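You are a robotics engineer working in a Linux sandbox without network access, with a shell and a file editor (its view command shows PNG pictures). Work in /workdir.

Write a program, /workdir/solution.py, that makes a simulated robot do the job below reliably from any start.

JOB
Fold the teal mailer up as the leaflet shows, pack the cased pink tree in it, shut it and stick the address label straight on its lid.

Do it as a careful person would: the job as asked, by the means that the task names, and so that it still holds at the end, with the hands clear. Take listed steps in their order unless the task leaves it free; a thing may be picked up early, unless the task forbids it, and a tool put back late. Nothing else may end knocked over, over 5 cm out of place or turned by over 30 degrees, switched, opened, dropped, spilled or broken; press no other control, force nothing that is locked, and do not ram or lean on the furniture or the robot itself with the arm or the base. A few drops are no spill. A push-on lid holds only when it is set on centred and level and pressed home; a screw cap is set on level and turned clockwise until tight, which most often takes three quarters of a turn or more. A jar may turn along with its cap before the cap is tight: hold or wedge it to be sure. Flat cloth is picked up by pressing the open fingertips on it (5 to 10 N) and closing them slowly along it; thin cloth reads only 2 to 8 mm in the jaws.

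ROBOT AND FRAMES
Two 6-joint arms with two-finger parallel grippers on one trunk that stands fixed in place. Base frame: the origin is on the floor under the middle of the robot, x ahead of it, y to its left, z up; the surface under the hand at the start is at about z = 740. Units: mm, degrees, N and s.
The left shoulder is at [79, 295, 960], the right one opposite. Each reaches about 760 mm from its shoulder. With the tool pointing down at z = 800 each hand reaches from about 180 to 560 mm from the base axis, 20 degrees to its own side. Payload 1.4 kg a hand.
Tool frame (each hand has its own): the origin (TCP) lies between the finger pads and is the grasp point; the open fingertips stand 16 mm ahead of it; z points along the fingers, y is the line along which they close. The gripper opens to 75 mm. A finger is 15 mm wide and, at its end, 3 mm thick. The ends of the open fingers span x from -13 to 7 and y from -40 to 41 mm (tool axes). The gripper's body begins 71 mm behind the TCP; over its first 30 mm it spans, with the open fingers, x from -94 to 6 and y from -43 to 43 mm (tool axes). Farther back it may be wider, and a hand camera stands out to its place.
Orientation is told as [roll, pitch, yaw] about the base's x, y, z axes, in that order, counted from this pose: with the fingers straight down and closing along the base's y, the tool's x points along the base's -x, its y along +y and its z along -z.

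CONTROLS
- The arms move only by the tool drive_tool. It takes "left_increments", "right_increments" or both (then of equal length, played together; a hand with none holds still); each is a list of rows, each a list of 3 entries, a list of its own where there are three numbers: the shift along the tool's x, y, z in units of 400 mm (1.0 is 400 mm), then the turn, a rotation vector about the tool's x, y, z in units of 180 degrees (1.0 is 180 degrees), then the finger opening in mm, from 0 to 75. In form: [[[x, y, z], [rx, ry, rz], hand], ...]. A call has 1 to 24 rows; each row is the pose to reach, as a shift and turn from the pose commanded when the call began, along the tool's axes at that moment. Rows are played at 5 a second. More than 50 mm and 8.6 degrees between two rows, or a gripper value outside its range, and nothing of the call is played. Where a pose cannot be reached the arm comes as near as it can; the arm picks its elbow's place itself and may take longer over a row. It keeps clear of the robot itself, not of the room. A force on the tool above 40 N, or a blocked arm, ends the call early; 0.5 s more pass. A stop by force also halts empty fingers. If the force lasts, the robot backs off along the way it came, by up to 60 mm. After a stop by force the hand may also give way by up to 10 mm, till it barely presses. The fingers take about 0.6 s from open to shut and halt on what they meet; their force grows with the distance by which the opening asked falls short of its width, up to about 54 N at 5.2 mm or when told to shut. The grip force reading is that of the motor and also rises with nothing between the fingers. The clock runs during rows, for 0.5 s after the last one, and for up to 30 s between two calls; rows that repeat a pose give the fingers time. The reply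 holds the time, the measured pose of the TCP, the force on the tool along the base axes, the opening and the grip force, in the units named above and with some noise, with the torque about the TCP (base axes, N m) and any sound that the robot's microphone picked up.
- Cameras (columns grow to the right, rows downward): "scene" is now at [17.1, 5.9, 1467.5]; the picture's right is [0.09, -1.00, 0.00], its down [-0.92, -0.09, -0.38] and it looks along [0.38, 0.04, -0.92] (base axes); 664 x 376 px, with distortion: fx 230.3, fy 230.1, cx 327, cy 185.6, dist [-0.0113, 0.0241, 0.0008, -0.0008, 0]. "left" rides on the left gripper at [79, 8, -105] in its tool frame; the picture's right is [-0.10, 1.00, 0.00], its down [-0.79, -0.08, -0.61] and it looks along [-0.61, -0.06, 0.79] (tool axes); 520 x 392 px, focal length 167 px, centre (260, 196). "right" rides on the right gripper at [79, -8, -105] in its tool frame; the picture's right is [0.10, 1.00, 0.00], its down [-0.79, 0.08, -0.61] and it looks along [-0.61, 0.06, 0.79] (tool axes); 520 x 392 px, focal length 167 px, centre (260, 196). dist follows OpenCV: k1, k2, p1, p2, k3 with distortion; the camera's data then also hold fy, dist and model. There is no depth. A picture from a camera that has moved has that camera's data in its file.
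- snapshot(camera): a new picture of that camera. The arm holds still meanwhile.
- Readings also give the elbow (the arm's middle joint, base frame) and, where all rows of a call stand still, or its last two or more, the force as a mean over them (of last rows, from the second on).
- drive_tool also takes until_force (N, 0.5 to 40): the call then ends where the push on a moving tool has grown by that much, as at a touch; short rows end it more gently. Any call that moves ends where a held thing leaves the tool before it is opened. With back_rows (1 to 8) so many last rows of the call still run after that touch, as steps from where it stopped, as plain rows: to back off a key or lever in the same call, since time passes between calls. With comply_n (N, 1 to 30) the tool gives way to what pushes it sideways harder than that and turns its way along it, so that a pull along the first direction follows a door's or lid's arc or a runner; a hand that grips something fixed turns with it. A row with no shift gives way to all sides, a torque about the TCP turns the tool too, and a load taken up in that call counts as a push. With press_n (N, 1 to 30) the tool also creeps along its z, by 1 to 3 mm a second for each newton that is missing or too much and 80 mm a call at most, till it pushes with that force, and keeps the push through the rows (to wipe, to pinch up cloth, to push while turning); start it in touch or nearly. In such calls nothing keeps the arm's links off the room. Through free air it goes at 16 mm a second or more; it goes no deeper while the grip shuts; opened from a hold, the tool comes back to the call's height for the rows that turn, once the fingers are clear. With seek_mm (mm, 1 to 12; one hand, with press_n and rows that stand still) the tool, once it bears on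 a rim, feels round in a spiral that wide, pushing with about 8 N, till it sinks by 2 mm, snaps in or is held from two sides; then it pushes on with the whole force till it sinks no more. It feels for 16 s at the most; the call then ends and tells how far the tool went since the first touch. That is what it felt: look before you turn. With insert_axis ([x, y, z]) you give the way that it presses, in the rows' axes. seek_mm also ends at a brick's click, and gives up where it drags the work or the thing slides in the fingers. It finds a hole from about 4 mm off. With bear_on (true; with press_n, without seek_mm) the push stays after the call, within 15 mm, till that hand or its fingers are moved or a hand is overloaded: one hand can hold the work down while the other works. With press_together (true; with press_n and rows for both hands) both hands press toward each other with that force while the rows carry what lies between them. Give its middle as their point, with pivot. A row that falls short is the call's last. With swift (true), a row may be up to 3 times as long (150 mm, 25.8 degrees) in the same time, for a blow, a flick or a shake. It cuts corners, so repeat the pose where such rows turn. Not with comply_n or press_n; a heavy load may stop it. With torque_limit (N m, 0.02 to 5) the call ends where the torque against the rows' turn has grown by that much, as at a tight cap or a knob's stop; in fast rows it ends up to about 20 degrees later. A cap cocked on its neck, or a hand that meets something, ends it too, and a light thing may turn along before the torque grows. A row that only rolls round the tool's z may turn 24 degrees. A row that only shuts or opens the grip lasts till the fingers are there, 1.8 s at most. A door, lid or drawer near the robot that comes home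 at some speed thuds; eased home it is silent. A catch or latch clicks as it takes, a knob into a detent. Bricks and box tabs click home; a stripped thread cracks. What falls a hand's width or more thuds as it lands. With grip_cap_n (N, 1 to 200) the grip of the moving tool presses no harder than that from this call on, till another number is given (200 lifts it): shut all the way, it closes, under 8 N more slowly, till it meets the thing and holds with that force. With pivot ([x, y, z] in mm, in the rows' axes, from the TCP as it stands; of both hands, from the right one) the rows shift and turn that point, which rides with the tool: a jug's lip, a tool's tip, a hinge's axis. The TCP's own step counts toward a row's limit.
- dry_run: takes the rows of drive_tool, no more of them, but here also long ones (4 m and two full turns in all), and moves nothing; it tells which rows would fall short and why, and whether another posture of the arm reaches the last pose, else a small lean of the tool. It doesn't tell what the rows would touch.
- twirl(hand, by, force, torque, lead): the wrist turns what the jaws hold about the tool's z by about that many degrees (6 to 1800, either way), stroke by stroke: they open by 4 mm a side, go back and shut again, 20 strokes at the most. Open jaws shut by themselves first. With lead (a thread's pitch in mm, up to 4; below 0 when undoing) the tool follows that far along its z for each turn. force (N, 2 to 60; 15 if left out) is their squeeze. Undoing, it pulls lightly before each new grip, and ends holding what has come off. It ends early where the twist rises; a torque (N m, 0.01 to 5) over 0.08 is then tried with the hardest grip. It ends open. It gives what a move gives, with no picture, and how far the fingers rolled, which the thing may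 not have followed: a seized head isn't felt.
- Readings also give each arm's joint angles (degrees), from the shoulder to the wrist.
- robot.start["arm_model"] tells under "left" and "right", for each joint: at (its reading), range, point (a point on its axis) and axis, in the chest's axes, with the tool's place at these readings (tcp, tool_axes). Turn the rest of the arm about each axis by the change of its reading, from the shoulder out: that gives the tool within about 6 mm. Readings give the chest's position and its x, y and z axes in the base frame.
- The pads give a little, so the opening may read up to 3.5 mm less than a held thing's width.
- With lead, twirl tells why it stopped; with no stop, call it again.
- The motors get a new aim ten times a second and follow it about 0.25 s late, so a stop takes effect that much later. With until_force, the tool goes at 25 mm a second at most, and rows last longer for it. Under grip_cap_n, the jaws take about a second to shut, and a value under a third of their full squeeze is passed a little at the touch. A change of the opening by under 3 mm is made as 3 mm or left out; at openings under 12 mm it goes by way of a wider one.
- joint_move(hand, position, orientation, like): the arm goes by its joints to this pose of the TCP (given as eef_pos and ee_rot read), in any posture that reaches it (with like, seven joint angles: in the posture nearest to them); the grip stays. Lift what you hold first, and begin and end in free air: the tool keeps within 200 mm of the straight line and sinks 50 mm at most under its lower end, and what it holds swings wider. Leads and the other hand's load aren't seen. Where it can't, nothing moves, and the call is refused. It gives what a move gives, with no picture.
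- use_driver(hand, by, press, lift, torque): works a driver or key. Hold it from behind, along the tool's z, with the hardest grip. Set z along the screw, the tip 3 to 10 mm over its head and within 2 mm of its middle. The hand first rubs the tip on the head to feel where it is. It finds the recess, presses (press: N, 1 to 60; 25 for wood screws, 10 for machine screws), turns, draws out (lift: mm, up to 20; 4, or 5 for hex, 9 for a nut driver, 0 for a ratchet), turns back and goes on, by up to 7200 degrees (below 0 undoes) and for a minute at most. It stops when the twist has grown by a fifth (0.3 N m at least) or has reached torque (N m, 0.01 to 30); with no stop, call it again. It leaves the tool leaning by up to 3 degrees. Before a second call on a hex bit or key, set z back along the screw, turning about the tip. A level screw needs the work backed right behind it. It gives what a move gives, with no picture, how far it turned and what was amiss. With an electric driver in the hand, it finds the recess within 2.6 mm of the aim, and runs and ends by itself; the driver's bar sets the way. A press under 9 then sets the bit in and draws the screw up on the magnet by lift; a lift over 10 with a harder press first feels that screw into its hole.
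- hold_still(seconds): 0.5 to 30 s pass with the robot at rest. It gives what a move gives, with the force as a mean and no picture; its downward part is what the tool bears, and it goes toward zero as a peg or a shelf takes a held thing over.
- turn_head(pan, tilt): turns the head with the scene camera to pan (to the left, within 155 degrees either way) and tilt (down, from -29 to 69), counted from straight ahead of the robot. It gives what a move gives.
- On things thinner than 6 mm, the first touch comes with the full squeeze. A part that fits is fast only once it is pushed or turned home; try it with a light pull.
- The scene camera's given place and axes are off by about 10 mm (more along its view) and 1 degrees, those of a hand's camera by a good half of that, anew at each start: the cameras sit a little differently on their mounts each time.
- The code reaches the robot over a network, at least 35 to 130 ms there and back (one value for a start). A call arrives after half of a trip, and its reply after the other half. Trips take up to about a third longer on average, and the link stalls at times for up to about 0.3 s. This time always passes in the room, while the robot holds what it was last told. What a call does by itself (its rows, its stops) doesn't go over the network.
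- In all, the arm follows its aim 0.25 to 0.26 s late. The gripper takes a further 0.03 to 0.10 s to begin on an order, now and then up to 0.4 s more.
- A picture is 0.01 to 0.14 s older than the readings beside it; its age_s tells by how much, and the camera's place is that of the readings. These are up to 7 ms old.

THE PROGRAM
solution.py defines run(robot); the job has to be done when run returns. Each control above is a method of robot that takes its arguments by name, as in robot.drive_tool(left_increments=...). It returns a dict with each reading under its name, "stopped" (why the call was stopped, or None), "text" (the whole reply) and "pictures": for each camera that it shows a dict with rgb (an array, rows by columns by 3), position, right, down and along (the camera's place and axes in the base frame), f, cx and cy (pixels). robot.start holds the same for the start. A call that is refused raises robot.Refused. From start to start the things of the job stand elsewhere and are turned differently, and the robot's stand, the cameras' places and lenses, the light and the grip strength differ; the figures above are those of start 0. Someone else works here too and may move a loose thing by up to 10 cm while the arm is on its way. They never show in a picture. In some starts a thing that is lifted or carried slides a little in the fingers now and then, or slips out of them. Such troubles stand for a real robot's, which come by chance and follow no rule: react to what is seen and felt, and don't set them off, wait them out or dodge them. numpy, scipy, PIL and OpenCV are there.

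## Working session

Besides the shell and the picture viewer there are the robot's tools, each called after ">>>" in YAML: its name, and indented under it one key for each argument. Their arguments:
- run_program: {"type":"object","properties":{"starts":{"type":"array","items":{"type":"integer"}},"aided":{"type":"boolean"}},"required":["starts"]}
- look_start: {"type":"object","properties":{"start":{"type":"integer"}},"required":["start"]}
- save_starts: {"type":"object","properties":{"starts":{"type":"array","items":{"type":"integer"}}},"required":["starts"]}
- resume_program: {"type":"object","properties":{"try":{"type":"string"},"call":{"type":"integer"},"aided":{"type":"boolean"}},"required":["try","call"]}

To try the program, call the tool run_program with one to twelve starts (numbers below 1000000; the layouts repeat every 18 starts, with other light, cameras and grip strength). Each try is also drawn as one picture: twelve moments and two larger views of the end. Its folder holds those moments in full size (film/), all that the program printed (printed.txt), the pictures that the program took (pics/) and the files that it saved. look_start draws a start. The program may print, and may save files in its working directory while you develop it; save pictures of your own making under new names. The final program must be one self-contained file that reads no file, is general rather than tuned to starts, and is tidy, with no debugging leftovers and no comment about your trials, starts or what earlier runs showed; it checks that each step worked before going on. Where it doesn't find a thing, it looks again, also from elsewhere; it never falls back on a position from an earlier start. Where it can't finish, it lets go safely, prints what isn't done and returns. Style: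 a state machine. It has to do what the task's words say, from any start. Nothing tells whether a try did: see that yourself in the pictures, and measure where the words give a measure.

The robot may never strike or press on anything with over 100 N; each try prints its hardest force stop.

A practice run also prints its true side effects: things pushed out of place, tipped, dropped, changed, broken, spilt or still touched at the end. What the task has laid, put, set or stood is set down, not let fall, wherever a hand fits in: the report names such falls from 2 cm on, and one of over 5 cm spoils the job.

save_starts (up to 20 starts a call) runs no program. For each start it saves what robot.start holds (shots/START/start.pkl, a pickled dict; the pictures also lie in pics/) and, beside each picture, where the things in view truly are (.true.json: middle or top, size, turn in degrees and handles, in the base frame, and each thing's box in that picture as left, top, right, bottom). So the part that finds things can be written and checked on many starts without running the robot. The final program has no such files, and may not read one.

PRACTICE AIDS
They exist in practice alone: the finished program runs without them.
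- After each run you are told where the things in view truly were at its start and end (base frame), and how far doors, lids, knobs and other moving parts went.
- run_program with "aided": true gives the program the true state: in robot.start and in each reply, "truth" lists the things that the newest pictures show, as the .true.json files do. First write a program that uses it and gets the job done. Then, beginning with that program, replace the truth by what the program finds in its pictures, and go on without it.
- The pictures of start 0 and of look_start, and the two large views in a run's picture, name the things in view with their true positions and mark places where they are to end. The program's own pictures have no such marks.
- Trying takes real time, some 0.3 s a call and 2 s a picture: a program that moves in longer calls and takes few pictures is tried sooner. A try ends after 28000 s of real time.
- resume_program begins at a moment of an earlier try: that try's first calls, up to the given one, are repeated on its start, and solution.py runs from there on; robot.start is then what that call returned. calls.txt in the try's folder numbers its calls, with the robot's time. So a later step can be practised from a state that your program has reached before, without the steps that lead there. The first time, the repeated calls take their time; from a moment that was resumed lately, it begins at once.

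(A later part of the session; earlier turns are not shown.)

```bash
cd /workdir; cat src/h_hands.py src/i_case.py
```

```text
from g_paths import *

# ---------------------------------------------------------------------------
# Single actions of the hands
# ---------------------------------------------------------------------------

NOBODY = (np.array([[0, 0, 1e4]]), np.zeros(1))
LEVEL = np.array([1, 1, 0])
FOLLOWED = 0.8   # share of a dragging fingertip's way that the card follows


def bending(angles):
    """The share of a full bend's moment that a crease takes on its way from the first of these angles."""
    return (np.maximum(angles - angles[0], 0) / (140 - angles[0])) ** 0.7


class Hands(Body):
    def folds(self, side):
        """The crease angles, with that side named left."""
        return self.belief.folds[SAME_SIDE[side]]

    def park(self, hand):
        """Take a hand out of the way. There, in free air, it shows whether its command is still known."""
        pose = posed((320, 420 * SIDE[hand], 1000), -25 * SIDE[hand], -20)
        for _ in range(2):
            if norm((self.aim(hand) - pose)[:3, 3]) > 10:
                self.travel(hand, pose)
            if abs(self.arms[hand].goal - self.arms[hand].q).max() > 1.5:
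                self.arms[hand].adopt()

    def park_both(self):
        """One arm may be in the other's way."""
        with suppress(Trouble):
            self.park('left')
        self.park('right')
        self.park('left')

    def approach(self, plan, within=1.0):
        """Go to the first pose of a plan, and look from there to place the hand exactly."""
        self.travel(plan.hand, plan.poses[0], plan.path.gaps[0])
        if not self.look(plan.hand).good and not self.look('scene').good:
            raise Trouble('the mailer is not as it should be')
        self.arms[plan.hand].contact = plan.contact
        plan.refresh()
        self.settle(plan.hand, plan.poses[0], within)

    def follow(self, plan, first, last, gap=None, **options):
        gap = plan.path.gaps[first:last] if gap is None else gap
        return self.go(plan.hand, plan.poses[first:last], gap, **options)

    def bear(self, hand, newtons):
        self.go(hand, self.aim(hand), force=pressing(newtons), rest=1)

    def withdraw(self, hand, distance=30):
        self.go(hand, self.aim(hand) @ shift(0, 0, -distance))

    def hold(self, plan):
        """Hold the mailer, by a grip on its card or with the fingertips."""
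        if np.ptp(plan.path.gaps):
            self.take_card(plan)
            self.follow(plan, 2, 3, gap=0, pace=8, turn=3)
            if 'front' in plan.path.touching:
                self.belief.expect_fold('front', 90, 2)
        else:
            self.approach(plan, 4)
            self.follow(plan, 1, 2, pace=8)
        self.bear(plan.hand, plan.path.press)
        plan.place = self.tool(plan.hand)

    def leave(self, plan):
        """End a hold."""
        if np.ptp(plan.path.gaps):
            self.release(plan)
            if 'front' in plan.path.touching and not self.belief.locked[INDEX['front']]:
                self.belief.expect_fold('front', 85, 3)
        else:
            self.let_go(plan.hand)

    def back_off(self, hand):
        """Whatever a hand was doing at the card, take its push off, open it and draw it back."""
        arm = self.arms[hand]
        if self.clearance(hand, arm.q, arm.opening)[:2].min() < 15:
            with suppress(Trouble):
                self.go(hand, self.tool(hand), sliding=True)
                self.grip(hand, arm.opening + 24 * (arm.opening > 1), rest=2, grip_cap_n=200)
                self.go(hand, self.aim(hand) @ shift(0, 0, -45), sliding=True, pace=10)

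    def lag(self, hand, direction):
        """How far the tool trails its aim along a direction, and the push that would make up for it."""
        arm = self.arms[hand]
        lag = (apply(self.aim(hand), arm.contact) - apply(self.tool(hand), arm.contact)) @ direction
        lever = levers(hand, arm.q, apply(arm.measured, arm.contact)) @ direction
        return lag, lag / (1e3 * lever ** 2 @ (1 / STIFFNESS + np.radians(FLEX)))

    def braced(self, hand, poses, gap, force, holder, **options):
        """Move a tool. The hand on a holder's plan, if there is one, pushes back; where the mailer gives way
        all the same, the tool goes after it."""
        if not holder:
            return self.go(hand, poses, gap, force, sliding=True, **options)
        stroke, other = Stroke(self.drift(holder) @ poses, gap, force), holder.hand
        brace = Stroke(len(stroke.poses) * [self.aim(other)],
                       force=pressing(holder.path.press) - holder.path.lever * LEVEL * force)
        self.move({other: brace, hand: stroke}, sliding=True, **options)

    def drift(self, holder):
        """How the mailer has given way under the hand that holds it."""
        return shift(holder.path.lever * LEVEL * (apply(self.tool(holder.hand), PAD) - apply(holder.place, PAD)))

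    def strive(self, hand, poses, gaps, pushes, limit=8.0, ways=None, holder=None, bias=0):
        """Follow poses against about these forces along the way; push more or less as the tool trails or leads.
        Returns how far it trails at the end."""
        arm, extra = self.arms[hand], 0.0
        if ways is None:
            ways = unit(np.diff(apply(np.concatenate([[self.aim(hand)], poses]), arm.contact), axis=0))
        steps = list(zip(poses, np.broadcast_to(gaps, len(poses)), np.broadcast_to(pushes, len(poses)), ways))
        for i, (pose, gap, push, way) in enumerate(steps):
            for _ in range(4):
                force = np.clip(push + extra, -1, limit)
                self.braced(hand, pose, gap, force * way + bias, holder, pace=10, turn=4, rest=1)
                lag, missing = self.lag(hand, way)
                extra = np.clip(extra + 0.8 * missing, -1 - push, limit - push)
                if lag < (4.5 if i < len(steps) - 1 else 1.2) or force == limit:
                    break
        return lag

    def drag(self, plans, boxes):
        """Slide the mailer through these poses under a fingertip of each hand. The tips slip a little,
        so each part of the way begins with a look."""
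        for plan in plans:
            self.hold(plan)
        for i, box in enumerate([*boxes, boxes[-1], boxes[-1]]):
            start, strokes = self.belief.box, {}
            miss = spot(inv(start) @ box)
            tips = np.array([apply(self.tool(plan.hand), TIP) for plan in plans])
            for plan, way in zip(plans, (carry(box @ inv(start), tips) - tips) / FOLLOWED):
                pose = shift(way) @ nudge(vec(0, 0, 0, 0, 0, miss[2]), apply(self.aim(plan.hand), TIP))
                force = plan.path.press * (0.5 * way / max(norm(way), 8) - (0, 0, 1))
                strokes[plan.hand] = Stroke([self.aim(plan.hand), pose @ self.aim(plan.hand)], force=force)
            if (i >= len(boxes) and norm(miss * (1, 1, 2.5)) < 7
                    or not all(self.can_take(hand, s.poses[1], s.forces[1]) for hand, s in strokes.items())):
                break
            try:
                self.move(strokes, pace=10, turn=3, rest=1)
            finally:
                moved = tips + FOLLOWED * (np.array([apply(self.tool(plan.hand), TIP) for plan in plans]) - tips)
                turn = wrap(atand(*(moved[1] - moved[0])[1::-1]) - atand(*(tips[1] - tips[0])[1::-1]))
                self.belief.expect_box(shift(moved.mean(0)) @ spin(0, 0, turn) @ shift(-tips.mean(0)) @ start, 4, 2.5)
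            if not self.look('scene').good and not self.look(*SIDE).good:
                break
        for plan in plans:
            self.let_go(plan.hand)
        self.belief.expect_box(None, 2, 1)

    def let_go(self, hand, height=15):
        """Take the push off a fingertip where it is, and lift it."""
        here = self.tool(hand)
        self.go(hand, [here, shift(0, 0, height) @ here], rest=1)

    def take_card(self, plan):
        """Shut the fingers on the card at a plan's second pose."""
        self.approach(plan, 2)
        self.follow(plan, 1, 2, pace=10, rest=1)
        self.grip(plan.hand, 12, rest=0, grip_cap_n=45)
        self.grip(plan.hand, 0, rest=4)
        if not 1 < self.arms[plan.hand].opening < 9:
            raise Trouble('the fingers have missed the card')

    def release(self, plan):
        """Let go of the card, and draw the hand off it the way it came."""
        hand = plan.hand
        self.go(hand, self.tool(hand))
        self.grip(hand, plan.path.gaps[0], rest=2, grip_cap_n=200)
        self.go(hand, self.aim(hand) @ inv(plan.local[1]) @ plan.local[0])

    def steer(self, plan, boxes):
        """Slide the mailer through these poses by its front wall."""
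        self.take_card(plan)
        hold = inv(self.belief.box) @ plan.poses[2]
        self.go(plan.hand, boxes @ hold, pace=15, turn=4, rest=1)
        self.settle(plan.hand)
        self.belief.expect_box(boxes[-1], 4, 3)
        self.release(plan)

    def pinch(self, plan):
        """Crease a flat panel, so that its edge stands off the table. The jaws close with a small, steady force."""
        hand, arm, path = plan.hand, self.arms[plan.hand], plan.path
        shove = (self.belief.box @ MIRROR[plan.side])[:3, :3] @ path.shove
        across = np.sign(shove @ plan.poses[3, :3, 1]) * plan.poses[:, :3, 1]
        forces = pressing(path.press) + norm(shove) * across
        self.approach(plan, 9)
        self.settle(hand, plan.poses[1])
        self.follow(plan, 2, 3)
        self.bear(hand, path.press)
        self.grip(hand, path.gaps[-1], rest=4, grip_cap_n=7)
        self.braced(hand, plan.poses[3], None, forces[3], plan.holder)
        self.grip(hand, path.gaps[-1], rest=3, grip_cap_n=7 + 0.6 * norm(shove))
        for i in range(4, len(forces)):
            self.braced(hand, plan.poses[i], path.gaps[-1], forces[i], plan.holder, turn=2.5)
            if i < 7 and arm.opening < path.gaps[-1] + 1.5 and norm(shove) > 4:
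                break
        else:
            self.wait(3)
        self.braced(hand, self.tool(hand), None, (0, 0, 0), plan.holder)
        self.grip(hand, 75, rest=1, grip_cap_n=200)
        self.go(hand, [shift(0, 0, 10) @ self.tool(hand), plan.poses[0]])

    def roll(self, plan, stiffness=0):
        """Take a panel between the fingers, bend it over, bring it back to its rest and let go.
        The stiffness is the force that a full bend takes at the plan's point of contact."""
        hand, angles = plan.hand, plan.path.folds[:, plan.path.crease]
        top = angles.argmax() + 1
        self.take_card(plan)
        if stiffness:
            self.strive(hand, plan.poses[2:top], 0, stiffness * bending(angles[2:top]))
        else:
            self.follow(plan, 2, top, gap=0, force=pressing(plan.path.press), pace=15, turn=4)
        self.wait(10)
        self.follow(plan, top, -1, gap=0, pace=15, turn=4)
        self.grip(hand, plan.path.gaps[-1], grip_cap_n=200)
        self.follow(plan, -1, None)

    def poke(self, plan, stiffness, weight=0):
        """Push a panel round with a fingertip, lean on it with a weight if one is given, and ease it back."""
        holder, angles = plan.holder, plan.path.folds[:, plan.path.crease]
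        ways = self.tangents(plan, PANELS[plan.path.crease].name)
        self.approach(plan, 2)
        self.strive(plan.hand, plan.poses[1:], 0, stiffness * bending(angles[1:]), 2 * stiffness, ways[1:], holder)
        for share in (0.4, 1):
            if weight and self.lag(plan.hand, pressing(1))[0] > -8:
                self.follow(plan, -1, None, force=share * weight * unit(ways[-1] + pressing(1.3)), rest=2)
        self.wait(3)
        self.braced(plan.hand, plan.poses[angles > rest_angle(angles[-1]) - 15][::-1], 0, (0, 0, 0), holder, pace=10)
        self.withdraw(plan.hand, 35)

    def tangents(self, plan, crease):
        """For each stage, the way in which the end of a wall moves as it rises."""
        i = INDEX[crease]
        normals = np.array([folded(folds)[i, :3, 2] for folds in plan.path.folds])
        return normals @ (self.belief.box @ MIRROR[plan.side])[:3, :3].T

    def roll_top(self, plan):
        hand, ways = plan.hand, self.tangents(plan, 'left outer')
        self.approach(plan, 9)
        self.settle(hand, plan.poses[1])
        self.look(hand)
        self.follow(plan, 2, 5, pace=8, rest=1)
        self.follow(plan, 5, 6, gap=0, rest=3, grip_cap_n=200)
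        if not 1 < self.arms[hand].opening < 9:
            raise Trouble('the fingers have missed the side')
        self.follow(plan, 6, 10, gap=0, force=pressing(plan.path.press), pace=10, turn=4)
        self.wait(10)
        self.follow(plan, 10, 12, gap=0, pace=10, turn=4)
        self.strive(hand, plan.poses[12:15], 0, 1.5, 4, ways[12:15])
        self.follow(plan, 15, 16, gap=0, pace=10, turn=4)
        self.grip(hand, plan.path.gaps[-1])
        self.follow(plan, -1, None)

    def close_side(self, plan):
        """Tells if the tabs have clicked home."""
        hand, gaps, ways = plan.hand, plan.path.gaps, self.tangents(plan, 'left outer')
        inward, down, extra, clicks = ways[6], pressing(1), 0.0, self.clicks

        def reach(stage, gap, force, rest=2):
            self.braced(hand, plan.poses[stage], gap, force, plan.holder, pace=8, turn=4, rest=rest)

        self.approach(plan)
        self.follow(plan, 1, 3, pace=10, grip_cap_n=25)
        self.strive(hand, plan.poses[3:7], 75, 1.8, 4, ways[3:7], plan.holder)
        for i in (7, 8):
            reach(i, gaps[i], 1.2 * inward)
        for i, push in zip(range(9, 13), (1, 2, 2.5, 2.5)):
            for attempt in range(4):
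                gap = gaps[i - 1] if attempt == 0 and i > 9 else gaps[i]
                reach(i, gap, 0.8 * inward + (push + extra) * down)
                lag, missing = self.lag(hand, down)
                extra = np.clip(extra + 0.8 * missing, -push, 8)
                if lag < 3 and gap == gaps[i]:
                    break
            if lag > 14:
                raise Trouble('the side is jammed')
        for squeeze in (14, 10, 18):
            reach(13, 22, 2 * down)
            self.grip(hand, 0, rest=6, grip_cap_n=20)
            reach(14, 0, 0 * down, 4)
            if self.clicks == clicks and self.arms[hand].opening < 13:
                self.grip(hand, 0, rest=4, grip_cap_n=squeeze)
                reach(15, 0, 16 * down)
                reach(16, 0, 19 * down, 3)
            if self.clicks > clicks:
                break
            self.go(hand, self.tool(hand), 22, sliding=True)
        self.go(hand, self.tool(hand), sliding=True)
        gap = 24 if self.clicks > clicks else 66
        self.grip(hand, 24, rest=2, grip_cap_n=200)
        self.braced(hand, [plan.poses[15], plan.poses[17], shift(0, 0, gap) @ plan.poses[17]], (24, gap, gap),
                    (0, 0, 0), plan.holder, pace=10)
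        return self.clicks > clicks

    def press_home(self, plan):
        """Press ever harder on a side whose tabs stand in their slots; tells if they have clicked."""
        clicks = self.clicks
        self.approach(plan)
        self.follow(plan, 1, 2, pace=8, rest=1)
        for share in (0.3, 0.6, 0.8, 1):
            if self.clicks == clicks:
                self.bear(plan.hand, share * plan.path.press)
        self.let_go(plan.hand)
        return self.clicks > clicks

    def close_lid(self, plan):
        hand, gaps, ways = plan.hand, plan.path.gaps, self.tangents(plan, 'lid')
        inward = np.cross(ways, self.belief.box[:3, 1])
        self.approach(plan, 9)
        self.settle(hand, plan.poses[1])
        self.strive(hand, plan.poses[2:5], gaps[2:5], (2, 3.5, 4.5), 9, inward[2:5])
        for i, push in zip(range(5, 10), (3.5, 2.8, 2, 1.2, 0.8)):
            self.strive(hand, plan.poses[i:i + 1], gaps[i], 1.3, 5, ways[i:i + 1], bias=push * inward[i])
        for i in (10, 11):
            self.follow(plan, i, i + 1, force=2.5 * ways[i], sliding=True, pace=5, turn=4, rest=1)
        for share in (0.4, 1):
            self.follow(plan, 12, 13, force=pressing(share * plan.path.press), pace=5, rest=2)
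        self.wait(10)
        self.follow(plan, 12, 13, rest=1)
        self.follow(plan, 13, None, pace=5)
from j_mover import *

# ---------------------------------------------------------------------------
# Fetching things, and moving the tree's case
# ---------------------------------------------------------------------------

CASE_BALLS = np.c_[grid((-35, -12, 12, 35), (-10, 10), (18, 24)), np.full(16, 18)]
WORK_CENTRE = np.array([380, 50])


class CaseHandler(Mover):
    def see(self, name, camera):
        view = self.snapshot(camera)
        return FINDERS[name](view, self.camera(camera, view))

    def seek(self, name):
        """Find a thing with the scene camera, or else from above with the hands; tells if it was found."""
        pose = FINDERS[name](*self.overview())
        for hand, s in SIDE.items():
            for x, y in ((520, 300), (480, 120), (380, 400)):
                if pose is None:
                    with suppress(Trouble):
                        self.travel(hand, posed((x, s * y, 930), pitch=-25), 75)
                        pose = self.see(name, hand)
            self.park(hand)
        setattr(self.room, name, pose)
        return pose is not None

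    def errand(self, name, make):
        """The best plan to fetch a thing along the path that `make` gives for its pose, or None."""
        box = self.belief.box
        with self.room.without(name) as pose:
            path = make(self.belief.folds, inv(box) @ pose)
            return self.cast([Option(hand, 'left', path, self.belief.folds) for hand in SIDE], box, -2)

    def deliveries(self, name, make, count, folds):
        """Options for the end of an errand, by those ways on which its first `count` stages can be done."""
        box, options = self.belief.box, []
        with self.room.without(name) as pose:
            path = make(folds, inv(box) @ pose)
            for hand in SIDE:
                taking, leaving = path.part(slice(count)), path.part(slice(count, None))
                leaving.slack[:, Plan(self, hand, 'left', taking, box, NOBODY).slacks < -1] = -99
                options.append(Option(hand, 'left', leaving, folds))
        return options

    def case_plan(self, target):
        return self.errand('tree', lambda folds, origin: case_path(folds, origin, inv(self.belief.box) @ target))

    def remoteness(self, places):
        """How far the case at these poses is from where the work is done."""
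        return norm(carry(places, outline(54, 30, 20, 5))[..., :2] - WORK_CENTRE).min(-1)

    def lay_bys(self):
        """Free places for the case, those farthest from the work first."""
        places = on_table(*grid(np.arange(self.room.edge + 45, 680, 15), np.arange(100, 520, 15), np.arange(0, 180, 15)).T)
        rim = carry(places, np.vstack([outline(54, 30, 20, 5), outline(22, 48, 20, 3)]))
        card = card_distance(self.belief.box @ folded(self.belief.folds), rim).min(0)
        with self.room.without('tree'):
            free = np.minimum(self.room.obstacles(rim), card - 10).min(1)
        order = np.argsort(-np.minimum(self.remoteness(places), 380) - np.minimum(free, 40))
        order = order[(free[order] > 12) & (rim[order, :, 0].min(1) > self.room.edge + 12)]
        holds = places[order, None] @ posed((0, 0, 25), *choices((0, 180), (-30, 0, 30)), at=PAD)
        return places[order[joint_margin(self.belief.joints('left', holds)).max(1) > 8]]

    def move_case(self, target):
        """Pick the case up where it is seen to lie, and set it down at a pose."""
        for _ in range(5):
            plan, believed = self.case_plan(target), self.room.tree
            if plan is None:
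                raise Trouble('no hand can move the case')
            hand, arm = plan.hand, self.arms[plan.hand]
            self.park(OTHER[hand])
            self.travel(hand, plan.poses[0], 75)
            self.settle(hand)
            self.room.tree = self.see('tree', hand)
            if self.room.tree is None:
                raise Trouble('the case is not where it was')
            if norm(spot(inv(believed) @ self.room.tree)) < 8:
                break
        grasp, put = self.room.tree @ inv(believed) @ plan.poses[1], plan.poses[2]
        self.go(hand, [grasp @ shift(0, 0, -45), grasp], pace=12, rest=1)
        self.grip(hand, 0, rest=6, grip_cap_n=18)
        if not 35 < arm.opening < 60:
            raise Trouble('the fingers have missed the case')
        self.room.tree, arm.held = None, np.c_[carry(inv(put) @ target, CASE_BALLS[:, :3]), CASE_BALLS[:, 3]]
        try:
            self.go(hand, shift(0, 0, 20) @ grasp, pace=10)
            self.set_down(hand, put)
        except Trouble:
            if arm.opening > 35:
                self.set_down(hand, grasp)
            raise
        finally:
            arm.held = arm.held[:0]
        self.room.tree = target

    def set_down(self, hand, pose):
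        self.travel(hand, shift(0, 0, 20) @ pose)
        self.settle(hand, shift(0, 0, 8) @ pose)
        self.go(hand, pose, force=pressing(2), pace=5, rest=1)
        self.go(hand, self.tool(hand))
        self.grip(hand, 63, rest=3, grip_cap_n=200)
        self.go(hand, shift(0, 0, 75) @ pose)
```

```bash
cd /workdir; cat src/j_mover.py src/k_label.py src/dd_room.py
```

```text
from itertools import chain
from h_hands import *

# ---------------------------------------------------------------------------
# Bringing the mailer to where the hands can work on it
# ---------------------------------------------------------------------------

SPACING = np.array([20.0, 20.0, 10.0])
LATTICE = (np.arange(240, 521, SPACING[0]), np.arange(-160, 321, SPACING[1]), np.arange(-180, 180, SPACING[2]))
SPOTS = grid(*LATTICE)
BOXES = on_table(*SPOTS.T)
EFFORT = np.array([1, 1, 2.5])   # mm of a fingertip's way for a mm or a degree of the mailer's
DRAG_POINTS = np.array([(0, 115, CARD), (0, -115, CARD), (-25, 0, CARD), (175, 50, CARD), (175, -50, CARD)])


def difference(spots, start):
    d = spots - start
    return vec(d[..., 0], d[..., 1], wrap(d[..., 2]))


def lattice_links():
    """Pairs of neighbouring spots."""
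    index = np.arange(len(SPOTS)).reshape([len(axis) for axis in LATTICE])
    pairs = np.vstack([np.c_[index.ravel(), np.roll(index, step, (0, 1, 2)).ravel()]
                       for step in grid(*3 * [(-1, 0, 1)]).astype(int) if step.any()])
    return pairs[(abs(difference(SPOTS[pairs[:, 0]], SPOTS[pairs[:, 1]])) <= SPACING).all(1)]


LINKS = lattice_links()


class Option:
    """One way to share a job out: a path for one hand, and paths on which the other could hold the mailer."""

    def __init__(self, hand, side, path, folds, holds=()):
        self.hand, self.side, self.path = hand, side, path
        mirror = SAME_SIDE[OTHER[hand]]
        passing = path.folds[1::2, SAME_SIDE[side]][:, mirror]
        self.holds = [hold for make in holds if (hold := make(folds[mirror], passing))]

    def leeway(self, body, boxes):
        room, other = self.path.leeway(body, self.hand, self.side, boxes), OTHER[self.hand]
        held = np.full(len(boxes), 0.0 if self.holds else 12.0)
        for hold in self.holds:
            short = held < np.minimum(room, 5)
            held[short] = np.maximum(held[short], hold.leeway(body, other, other, boxes[short]))
        return np.minimum(room, held)


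class Mover(Hands):
    def overview(self):
        """A picture of the scene with both hands out of the way, and its camera's pose."""
        self.park_both()
        view = self.snapshot('scene')
        return view, self.camera('scene', view)

    def review(self, guesses=()):
        """Look at the mailer, and search the table if it is not where it should be."""
        view, camera = self.overview()
        views = {'scene': view, **{hand: self.snapshot(hand) for hand in SIDE}}
        if not self.look(guesses=guesses, views=views).good:
            found = find_mailer(view, camera, self.belief.folds, self.both_arms(), spot(self.belief.box), 60)
            self.belief.expect_box(found, 8, 4)
            if not self.look(guesses=guesses, views=views).good:
                raise Trouble('the mailer is not to be made out')

    def free_round(self, boxes, folds):
        """How far the mailer at these poses is from other things, or from tipping off the table."""
        points = apply(folded(folds)[RIM_PANEL[::5]], RIM[::5])
        support = carry(boxes, grid((-25, 25), (-60, 60), [0]))[..., 0].min(-1) - self.room.edge
        things = [self.room.obstacles(carry(part, points)).min(-1) for part in np.array_split(boxes, 1 + len(boxes) // 2000)]
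        return np.minimum(np.concatenate(things), support)

    def routes(self):
        """Room round the mailer at each spot, the cost of getting there, and the spot before."""
        free = self.free_round(BOXES, self.belief.folds)
        toll = 1 + 4 * np.exp(-np.maximum(free, -12) / 8) + 1e3 * (free < -8)
        near = norm(difference(SPOTS, spot(self.belief.box)) * EFFORT)
        first = np.flatnonzero(near < near.min() + 20)
        lengths = np.r_[norm(difference(*SPOTS[LINKS.T]) * EFFORT), near[first] + 1]
        sources, targets = np.r_[LINKS[:, 0], 0 * first + len(SPOTS)], np.r_[LINKS[:, 1], first]
        graph = csr_array((lengths * toll[targets], (sources, targets)), 2 * (len(SPOTS) + 1,))
        cost, before = csgraph.dijkstra(graph, indices=len(SPOTS), return_predecessors=True)
        return free, cost[:-1], before

    def route(self, goal, before):
        """Poses from the present one to a spot, smoothed and evenly spaced."""
        steps = [goal]
        while before[steps[0]] < len(SPOTS):
            steps.insert(0, before[steps[0]])
        spots = np.vstack([spot(self.belief.box), SPOTS[steps]])
        spots[:, 2] = np.unwrap(spots[:, 2], period=360)
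        spots[1:-1] = (spots[:-2] + 2 * spots[1:-1] + spots[2:]) / 4
        way = np.r_[0, np.cumsum(norm(np.diff(spots, axis=0) * EFFORT))]
        marks = np.linspace(0, way[-1], int(way[-1] / 35) + 2)
        return on_table(*[np.interp(marks, way, column) for column in spots.T])

    def drag_plans(self, boxes):
        """Plans for a fingertip of each hand on the flat card, well apart, or None."""
        folds, stages = self.belief.folds, np.array([blend(boxes[0], box, 1 / FOLLOWED) for box in (boxes[0], *boxes)])
        tips = carry(boxes, DRAG_POINTS)
        flat = (abs(DRAG_POINTS[:, 0]) < 59) | (self.belief.fold('back') < 4)
        usable = np.flatnonzero(flat & (tips[..., 0].min(0) > self.room.edge + 15))
        awkward = abs(tips[..., 0] - 400).max(0)
        pairs = [(a, b) for a in usable for b in usable if (tips[:, a, 1] - tips[:, b, 1]).min() > 50]
        pairs.sort(key=lambda p: awkward[list(p)].sum() - 1.5 * norm(DRAG_POINTS[p[0]] - DRAG_POINTS[p[1]]))
        for pair in pairs[:4]:
            plans, others = [], NOBODY
            for hand, point in zip(SIDE, DRAG_POINTS[list(pair)]):
                path = hold_path(folds, [point], ('bottom', 'lid', 'left outer', 'right outer'), 7, 42, len(boxes))
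                plans.append(Plan(self, hand, 'left', path, stages, others))
                if plans[-1].slack < 0:
                    break
                others = plans[-1].balls()
            else:
                return plans

    def steer_plan(self, boxes):
        plans = [Plan(self, hand, hand, handle_path(self.folds(hand), len(boxes)), np.concatenate([boxes[:1], boxes]),
                      self.balls(OTHER[hand])) for hand in SIDE]
        return min((plan for plan in plans if plan.slack >= 0), key=lambda plan: plan.cost, default=None)

    def advance(self, boxes):
        """Move the mailer along as much of a route as the hands can follow in one go; tells if that was all of it."""
        upright = self.belief.fold('front') > 60
        for count in range(min(len(boxes), 12 if upright else 5), 1, -1):
            plans = (self.steer_plan if upright else self.drag_plans)(boxes[:count])
            if plans:
                (self.steer if upright else self.drag)(plans, boxes[1:count])
                return count == len(boxes)
        raise Trouble('no hand can move the mailer')

    def bring(self, goal):
        """Move the mailer to a spot of the lattice, or as near as a few goes bring it."""
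        for _ in range(9):
            arrived = self.advance(self.route(goal, self.routes()[2]))
            self.review()
            if arrived and norm(difference(SPOTS[goal], spot(self.belief.box)) * EFFORT) < 18:
                return

    def cast(self, options, box, tolerance):
        """A plan for the working hand, with one for its holder where the option asks for it, or None."""
        plans = [(Plan(self, option.hand, option.side, option.path, box,
                       NOBODY if option.holds else self.balls(OTHER[option.hand])), option) for option in options]
        for plan, option in sorted(plans, key=lambda pair: pair[0].cost):
            if plan.slack < tolerance:
                continue
            if not option.holds:
                return plan
            hand, worker = OTHER[plan.hand], tuple(np.concatenate(part) for part in zip(*plan.balls()))
            for path in option.holds:
                plan.holder = Plan(self, hand, hand, path, box, (len(path.gaps) - 1) * [NOBODY] + [worker])
                if plan.holder.slack >= tolerance:
                    return plan

    def best_spot(self, options, later):
        """A spot that suits these options, and as many of the jobs that follow as can share it."""
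        free, cost, _ = self.routes()
        spots = np.flatnonzero((free > 8) & (cost < 5e3) & (abs(SPOTS[:, 2]) <= 60))
        rooms = [np.full(len(SPOTS), 99.0)]
        for job in chain([options], later):
            room = np.full(len(SPOTS), -99.0)
            room[spots] = np.max([option.leeway(self, BOXES[spots]) for option in job], 0)
            spots = spots[room[spots] > 1]
            if not len(spots):
                break
            rooms.append(np.minimum(rooms[-1], room))
        merit = np.sum([np.where(room > 1, 6 + np.minimum(room, 12) / len(rooms), 0) for room in rooms[1:]], 0) - cost / 60
        merit[(rooms[1:] or [0 * cost])[0] <= 1] = -np.inf
        for tolerance in (0, -2):
            left = merit.copy()
            for _ in range(min(100, np.isfinite(merit).sum())):
                goal = left.argmax()
                if self.cast(options, BOXES[goal], tolerance):
                    return goal
                left -= 4 * np.exp(-(norm(difference(SPOTS, SPOTS[goal]) * EFFORT) / 45) ** 2)
                left[goal] = -np.inf
        raise Trouble('there is no place where the hands can do it')

    def arrange(self, options, later=()):
        """A plan for a job; the mailer is first moved if it does not lie well for any of the options."""
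        for tolerance in (-0.5, -2, -2.5):
            plan = self.cast(options(), self.belief.box, tolerance)
            if plan:
                return plan
            self.bring(self.best_spot(options(), later))
        raise Trouble('the mailer does not come to lie where the hands can do it')
from i_case import *

# ---------------------------------------------------------------------------
# The address label
# ---------------------------------------------------------------------------

STUCK = shift(2, -15, WALL)   # the label on the lid, where the leaflet draws it
NIP = -27.0                   # the fingertips hold the label up to here, from its middle
FREE = LABEL[0] / 2 - NIP
DROOP = 5


def label_path(folds, feeder):
    """The fingers nip the end that overhangs the feeder, one above and one below. On the lid the free end
    touches first; the hand swings down round it, and then draws its lower finger out."""
    flip, pitch, slant, slope = choices((1, -1), (-30, -15, 0, 15, 30), (25, 33, 41, 50, 58), (28, 36, 45))

    def nip(x, z, tilt, above=0):
        return posed(vec(x, 0, z), 90 * flip, pitch, -flip * (90 - tilt)) @ shift(0, flip * above, 0)

    def swing(angle, height=0):
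        return STUCK @ nip(NIP + FREE * (1 - cosd(angle)), FREE * sind(angle) + height, slope)

    origin, steep = feeder @ shift(0, 0, LABEL_HEIGHT), slope + DROOP
    return Path([(origin @ nip(NIP - back, z, slant), gap, folds) for back, z, gap in ((40, 6, 26), (0, 0, 26), (25, 75, 0))]
                + [(pose, 0, folds) for pose in (swing(steep, 45), swing(steep, 5), swing(steep),
                                                 swing(steep * 2 / 3), swing(steep / 3), swing(4))]
                + [(STUCK @ nip(NIP - back, z, slope, 6), 12, folds) for back, z in ((0, 5), (28, 4), (45, 25))],
                ('lid', 'front', 'tuck'), bias=slant / 15 + slope / 15 + abs(pitch) / 30)


def dab_path(folds):
    """Two fingertips press the label down, bit by bit from its far end."""
    yaw, pitch = choices((0, 180), np.arange(-45, 46, 9))
    return Path([(STUCK @ posed((x, 0, z), yaw, pitch), 28, folds) for x in np.linspace(35, -35, 6) for z in (12, 0)],
                ['lid'], bias=abs(pitch) / 15, press=7)


class Labeller(CaseHandler):
    def see_label(self):
        """Look at the feeder from above; gives the pose of the label on it, or None."""
        hand = HAND[np.sign(self.room.feeder[1, 3])]
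        views = self.room.feeder @ posed((-10, 0, 135), *choices(range(-90, 91, 15), (-20, 0, 20)))
        self.travel(hand, views[joint_margin(self.belief.joints(hand, views)).argmax()], 75)
        view = self.snapshot(hand)
        near = spot(self.room.feeder) + grid(*2 * [np.arange(-40, 41, 8)], np.arange(-20, 21, 10))
        tints, camera = Tints(view), self.camera(hand, view)
        found = FEEDER.find(tints, camera, near)
        return None if found is None else LABEL_ON_FEEDER.find(tints, camera, spot(found)[None], (4, 4, 4))

    def take_label(self, plan):
        hand = plan.hand
        self.travel(hand, plan.poses[0], plan.path.gaps[0])
        self.settle(hand)
        self.follow(plan, 1, 2, pace=6, rest=1)
        self.grip(hand, 0, rest=4, grip_cap_n=20)
        self.follow(plan, 2, 3, sliding=True, pace=5)

    def lay_label(self, plan):
        hand, other = plan.hand, OTHER[plan.hand]
        self.travel(hand, plan.poses[3])
        self.look(hand)
        self.settle(hand, plan.poses[4])
        self.follow(plan, 5, 9, pace=4, rest=1)
        path = hold_path(self.belief.folds, apply(STUCK, grid((10, 22), [0], [0])), ['lid'], press=6)
        pin = Plan(self, other, 'left', path, self.belief.box, tuple(np.concatenate(part) for part in zip(*plan.balls()[8:])))
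        if pin.slack > -2:
            self.hold(pin)
        self.follow(plan, 9, 10, sliding=True, rest=2, grip_cap_n=200)
        for i in (10, 11):
            self.follow(plan, i, i + 1, sliding=True, pace=4, rest=1)
        if pin.slack > -2:
            self.leave(pin)

    def dab(self, plan):
        self.approach(plan)
        for up, down in zip(plan.poses[::2], plan.poses[1::2]):
            self.go(plan.hand, [up, down, down], force=np.outer((0, 0, 1), pressing(plan.path.press)), pace=8, rest=2)
            self.go(plan.hand, [down, up], pace=8)
        self.withdraw(plan.hand)
from contextlib import contextmanager
from functools import cached_property
from scipy import ndimage
from d_belief import *

# ---------------------------------------------------------------------------
# The other things on the table
# ---------------------------------------------------------------------------

CASE = np.array([100.0, 52.0, 41.0])
LABEL, LABEL_HEIGHT = np.array([86.0, 56.0]), 75.0


def grid(*axes):
    return vec(*[g.ravel() for g in np.meshgrid(*axes, indexing='ij')])


def outline(half_x, half_y, z, count=8):
    t = np.linspace(-0.9, 0.9, count)
    return np.vstack([grid(t * half_x, (-half_y, half_y), [z]), grid((-half_x, half_x), t * half_y, [z])])


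class Tints:
    """Maps of how much each pixel of a picture has of a quality."""

    def __init__(self, view):
        self.view = view
        self.red, self.green, self.blue = np.moveaxis(view.rgb / np.maximum(view.light, 25)[..., None], 2, 0)

    @cached_property
    def pink(self):
        return np.clip(np.minimum(4 * (self.red - self.green), 8 * (self.blue - self.green) + 0.8), 0, 1)

    @cached_property
    def brown(self):
        return np.clip(np.minimum(3 * (self.red - self.blue) - 0.3, 8 * (self.green - self.blue)), 0, 1)

    @cached_property
    def teal(self):
        return np.clip(4 * (np.minimum(self.green, self.blue) - self.red) - 0.4, 0, 1)

    @cached_property
    def gaudy(self):
        """Coloured, but neither teal nor green."""
        return np.clip(5 * (np.maximum(self.red, self.blue - 0.2) - np.minimum(self.green, self.blue)) - 0.8, 0, 1)

    @cached_property
    def bright(self):
        """The logarithm of the brightness; teal does not count as dark."""
        return np.log(self.view.light + 1.5 * np.maximum(self.view.teal - 8, 0) + 10)

    @cached_property
    def line(self):
        """Darker than both its sides."""
        around = cv2.morphologyEx(self.view.light, cv2.MORPH_CLOSE, np.ones((7, 7), np.uint8))
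        return np.clip(2 * (1 - self.view.light / np.maximum(around, 20)), 0, 1)


class Pattern:
    """How a thing looks: parts of (tint, weight, points in its frame), and the score that makes it sure."""

    def __init__(self, enough, *parts):
        self.enough, self.parts = enough, parts

    def score(self, tints, camera, poses):
        total = 0
        for tint, weight, points in self.parts:
            pixels = tints.view.project(camera, carry(poses, points))
            values = ndimage.map_coordinates(getattr(tints, tint), pixels.T[::-1], order=1, mode='nearest')
            total = total + weight * values.mean(0) - (~tints.view.shows(pixels, 0)).mean(-1) * 0.3
        return total

    def find(self, tints, camera, spots, step=(8, 8, 10)):
        """The best pose on the table near any of the spots (x, y, yaw), or None."""
        if not len(spots):
            return None
        scores = np.concatenate([self.score(tints, camera, on_table(*part.T))
                                 for part in np.array_split(spots, 1 + len(spots) // 5000)])
        best = spots[np.argsort(scores)[-12:]]
        around = grid(*3 * [(0, -1, 1)]) * step
        for scale in np.repeat((0.5, 0.25, 0.12, 0.05), 3):
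            tries = best[:, None] + scale * around
            scores = self.score(tints, camera, on_table(*tries.reshape(-1, 3).T)).reshape(len(best), -1)
            best = tries[np.arange(len(best)), scores.argmax(1)]
        return on_table(*best[scores.max(1).argmax()]) if scores.max() > self.enough else None


def label_edges(reach):
    return [('bright', 0.5, outline(*(LABEL / 2 - reach), LABEL_HEIGHT)),
            ('bright', -0.5, outline(*(LABEL / 2 + reach), LABEL_HEIGHT))]


TREE = Pattern(1.0, ('pink', 0.8, grid((14, 24, 34), (-10, 0, 10), [24])),
               ('brown', 0.8, grid((-37, -31), (-10, 0, 10), [22])), ('line', 1.2, outline(48.5, 24.5, 3, 12)),
               ('gaudy', -1.5, outline(62, 40, 20)), ('gaudy', -0.7, grid((-15, -5), (-14, 14), [22])))
FEEDER = Pattern(0.6, *label_edges(4), ('bright', 0.5, grid((-30, 0, 30), (-15, 15), [LABEL_HEIGHT])),
                 ('bright', -0.25, grid((58, 88), (-45, 0, 45), [LABEL_HEIGHT])),
                 ('bright', -0.25, grid((0, 30), (-45, 45), [LABEL_HEIGHT])),
                 ('teal', -1, outline(55, 40, LABEL_HEIGHT)))
LABEL_ON_FEEDER = Pattern(0.4, *label_edges(1.2), *label_edges(3))
TREE_IN_MAILER = Pattern(0.5, *TREE.parts[:2])
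LABEL_ON_LID = Pattern(0.8, ('teal', -1, outline(*(LABEL / 2 - 3), WALL)), ('teal', 1, outline(*(LABEL / 2 + 3), WALL)))
LEAFLET = Pattern(0.6, ('bright', 1, grid([5], np.linspace(-200, 200, 21), [3])),
                  ('bright', -1, grid([-6], np.linspace(-200, 200, 21), [0])),
                  ('teal', 0.4, grid((30, 40), (90, 105, 120), [45])),
                  ('teal', 0.4, grid((25, 45), (-65, -85, -140), [45])),
                  ('teal', -2, grid((-5, 5), np.linspace(-200, 200, 21), [3])),
                  ('teal', -1, grid((30, 40), (-190, -20, 20, 190), [45])))


def block(pose, low, high):
    """The planes that bound a box."""
    return np.c_[np.vstack([np.eye(3), -np.eye(3)]), np.r_[-np.array(high), low]] @ inv(pose)


def find_tree(view, camera):
    tints, cells = Tints(view), grid(np.arange(150, 800, 7.0), np.arange(-450, 560, 7.0), [TABLE + 24])
    pixels = view.project(camera, cells)
    seen = view.shows(pixels) & (apply(inv(camera), cells)[:, 2] > 20)
    crowns = cells[seen & (sample(cv2.blur(tints.pink, (5, 5)), pixels[None])[0] > 0.3), None]
    yaws = np.arange(0, 360, 10)
    return TREE.find(tints, camera, vec(crowns[..., 0] - 24 * cosd(yaws), crowns[..., 1] - 24 * sind(yaws),
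                                        yaws).reshape(-1, 3))


def find_feeder(view, camera):
    return FEEDER.find(Tints(view), camera, grid(np.arange(220, 760, 10.0), np.arange(-520, 520, 10.0),
                                                 np.arange(-60, 61, 15)))


def find_leaflet(view, camera):
    return LEAFLET.find(Tints(view), camera, grid(np.arange(520, 860, 6.0), np.arange(-240, 241, 20.0),
                                                  np.arange(-30, 31, 2)), (6, 20, 2))


FINDERS = {'tree': find_tree, 'feeder': find_feeder, 'leaflet': find_leaflet}


class Room:
    """What stands on the table, from a picture of the scene. Things that were not found are None."""

    CELL = 4.0
    AXES = np.arange(0, 900, CELL), np.arange(-800, 800, CELL)

    def __init__(self, view, camera):
        tints = Tints(view)
        self.tree, self.feeder, self.leaflet = (find(view, camera) for find in FINDERS.values())
        xs, ys = self.AXES
        cells = grid(xs, ys, [TABLE]).reshape(len(xs), len(ys), 3)
        brown, teal, gaudy = (top_view(view, camera, image, cells)[0] for image in (tints.brown, tints.teal, tints.gaudy))
        middle = (abs(cells[..., 1]) < 300) & (teal < 0.3)
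        floor = ((brown > 0.3) & middle).sum(1) > 0.6 * middle.sum(1)
        self.edge = max([185.0, *xs[floor & (xs < 450)]])
        clutter = (gaudy > 0.3) & (cells[..., 0] > self.edge + 8) & (cells[..., 0] < 760)
        if self.tree is not None:
            clutter &= (abs(apply(inv(self.tree), cells)[..., :2]) > CASE[:2] / 2 + 22).any(-1)
        low = ndimage.binary_opening(ndimage.binary_closing(clutter, np.ones((2, 2))), np.ones((5, 5)))
        tall = ndimage.binary_opening(clutter & (brown > 0.3), np.ones((16, 12)))
        self.clutter = [(self.CELL * ndimage.distance_transform_edt(~mask) - 4, TABLE + height)
                        for mask, height in ((low, 68), (tall, 220)) if mask.any()]

    @contextmanager
    def without(self, name):
        """A thing that a hand goes for is no obstacle meanwhile."""
        pose = getattr(self, name)
        setattr(self, name, None)
        try:
            yield pose
        finally:
            setattr(self, name, pose)

    def obstacles(self, points):
        """Distance of points from the things on the table."""
        bodies = []
        if self.feeder is not None:
            bodies += [block(self.feeder, (-22, -60, 0), (102, 60, 77)), block(self.feeder, (-45, -30, 68), (0, 30, 77))]
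        if self.leaflet is not None:
            bodies.append(block(self.leaflet @ spin(0, 33, 0), (-3, -230, -99), (300, 230, 420)))
        if self.tree is not None:
            bodies.append(block(self.tree, (-52, -28, 0), (52, 28, 42)))
        result = np.full(points.shape[:-1], 999.0)
        for planes in bodies:
            result = np.minimum(result, beyond(planes, points))
        i, j = ((points[..., k] - axis[0]).clip(0, np.ptp(axis)) / self.CELL + 0.5 for k, axis in enumerate(self.AXES))
        for field, top in self.clutter:
            beside = field[i.astype(int), j.astype(int)].clip(0)
            result = np.minimum(result, np.sqrt(beside ** 2 + (points[..., 2] - top).clip(0) ** 2))
        return result
```

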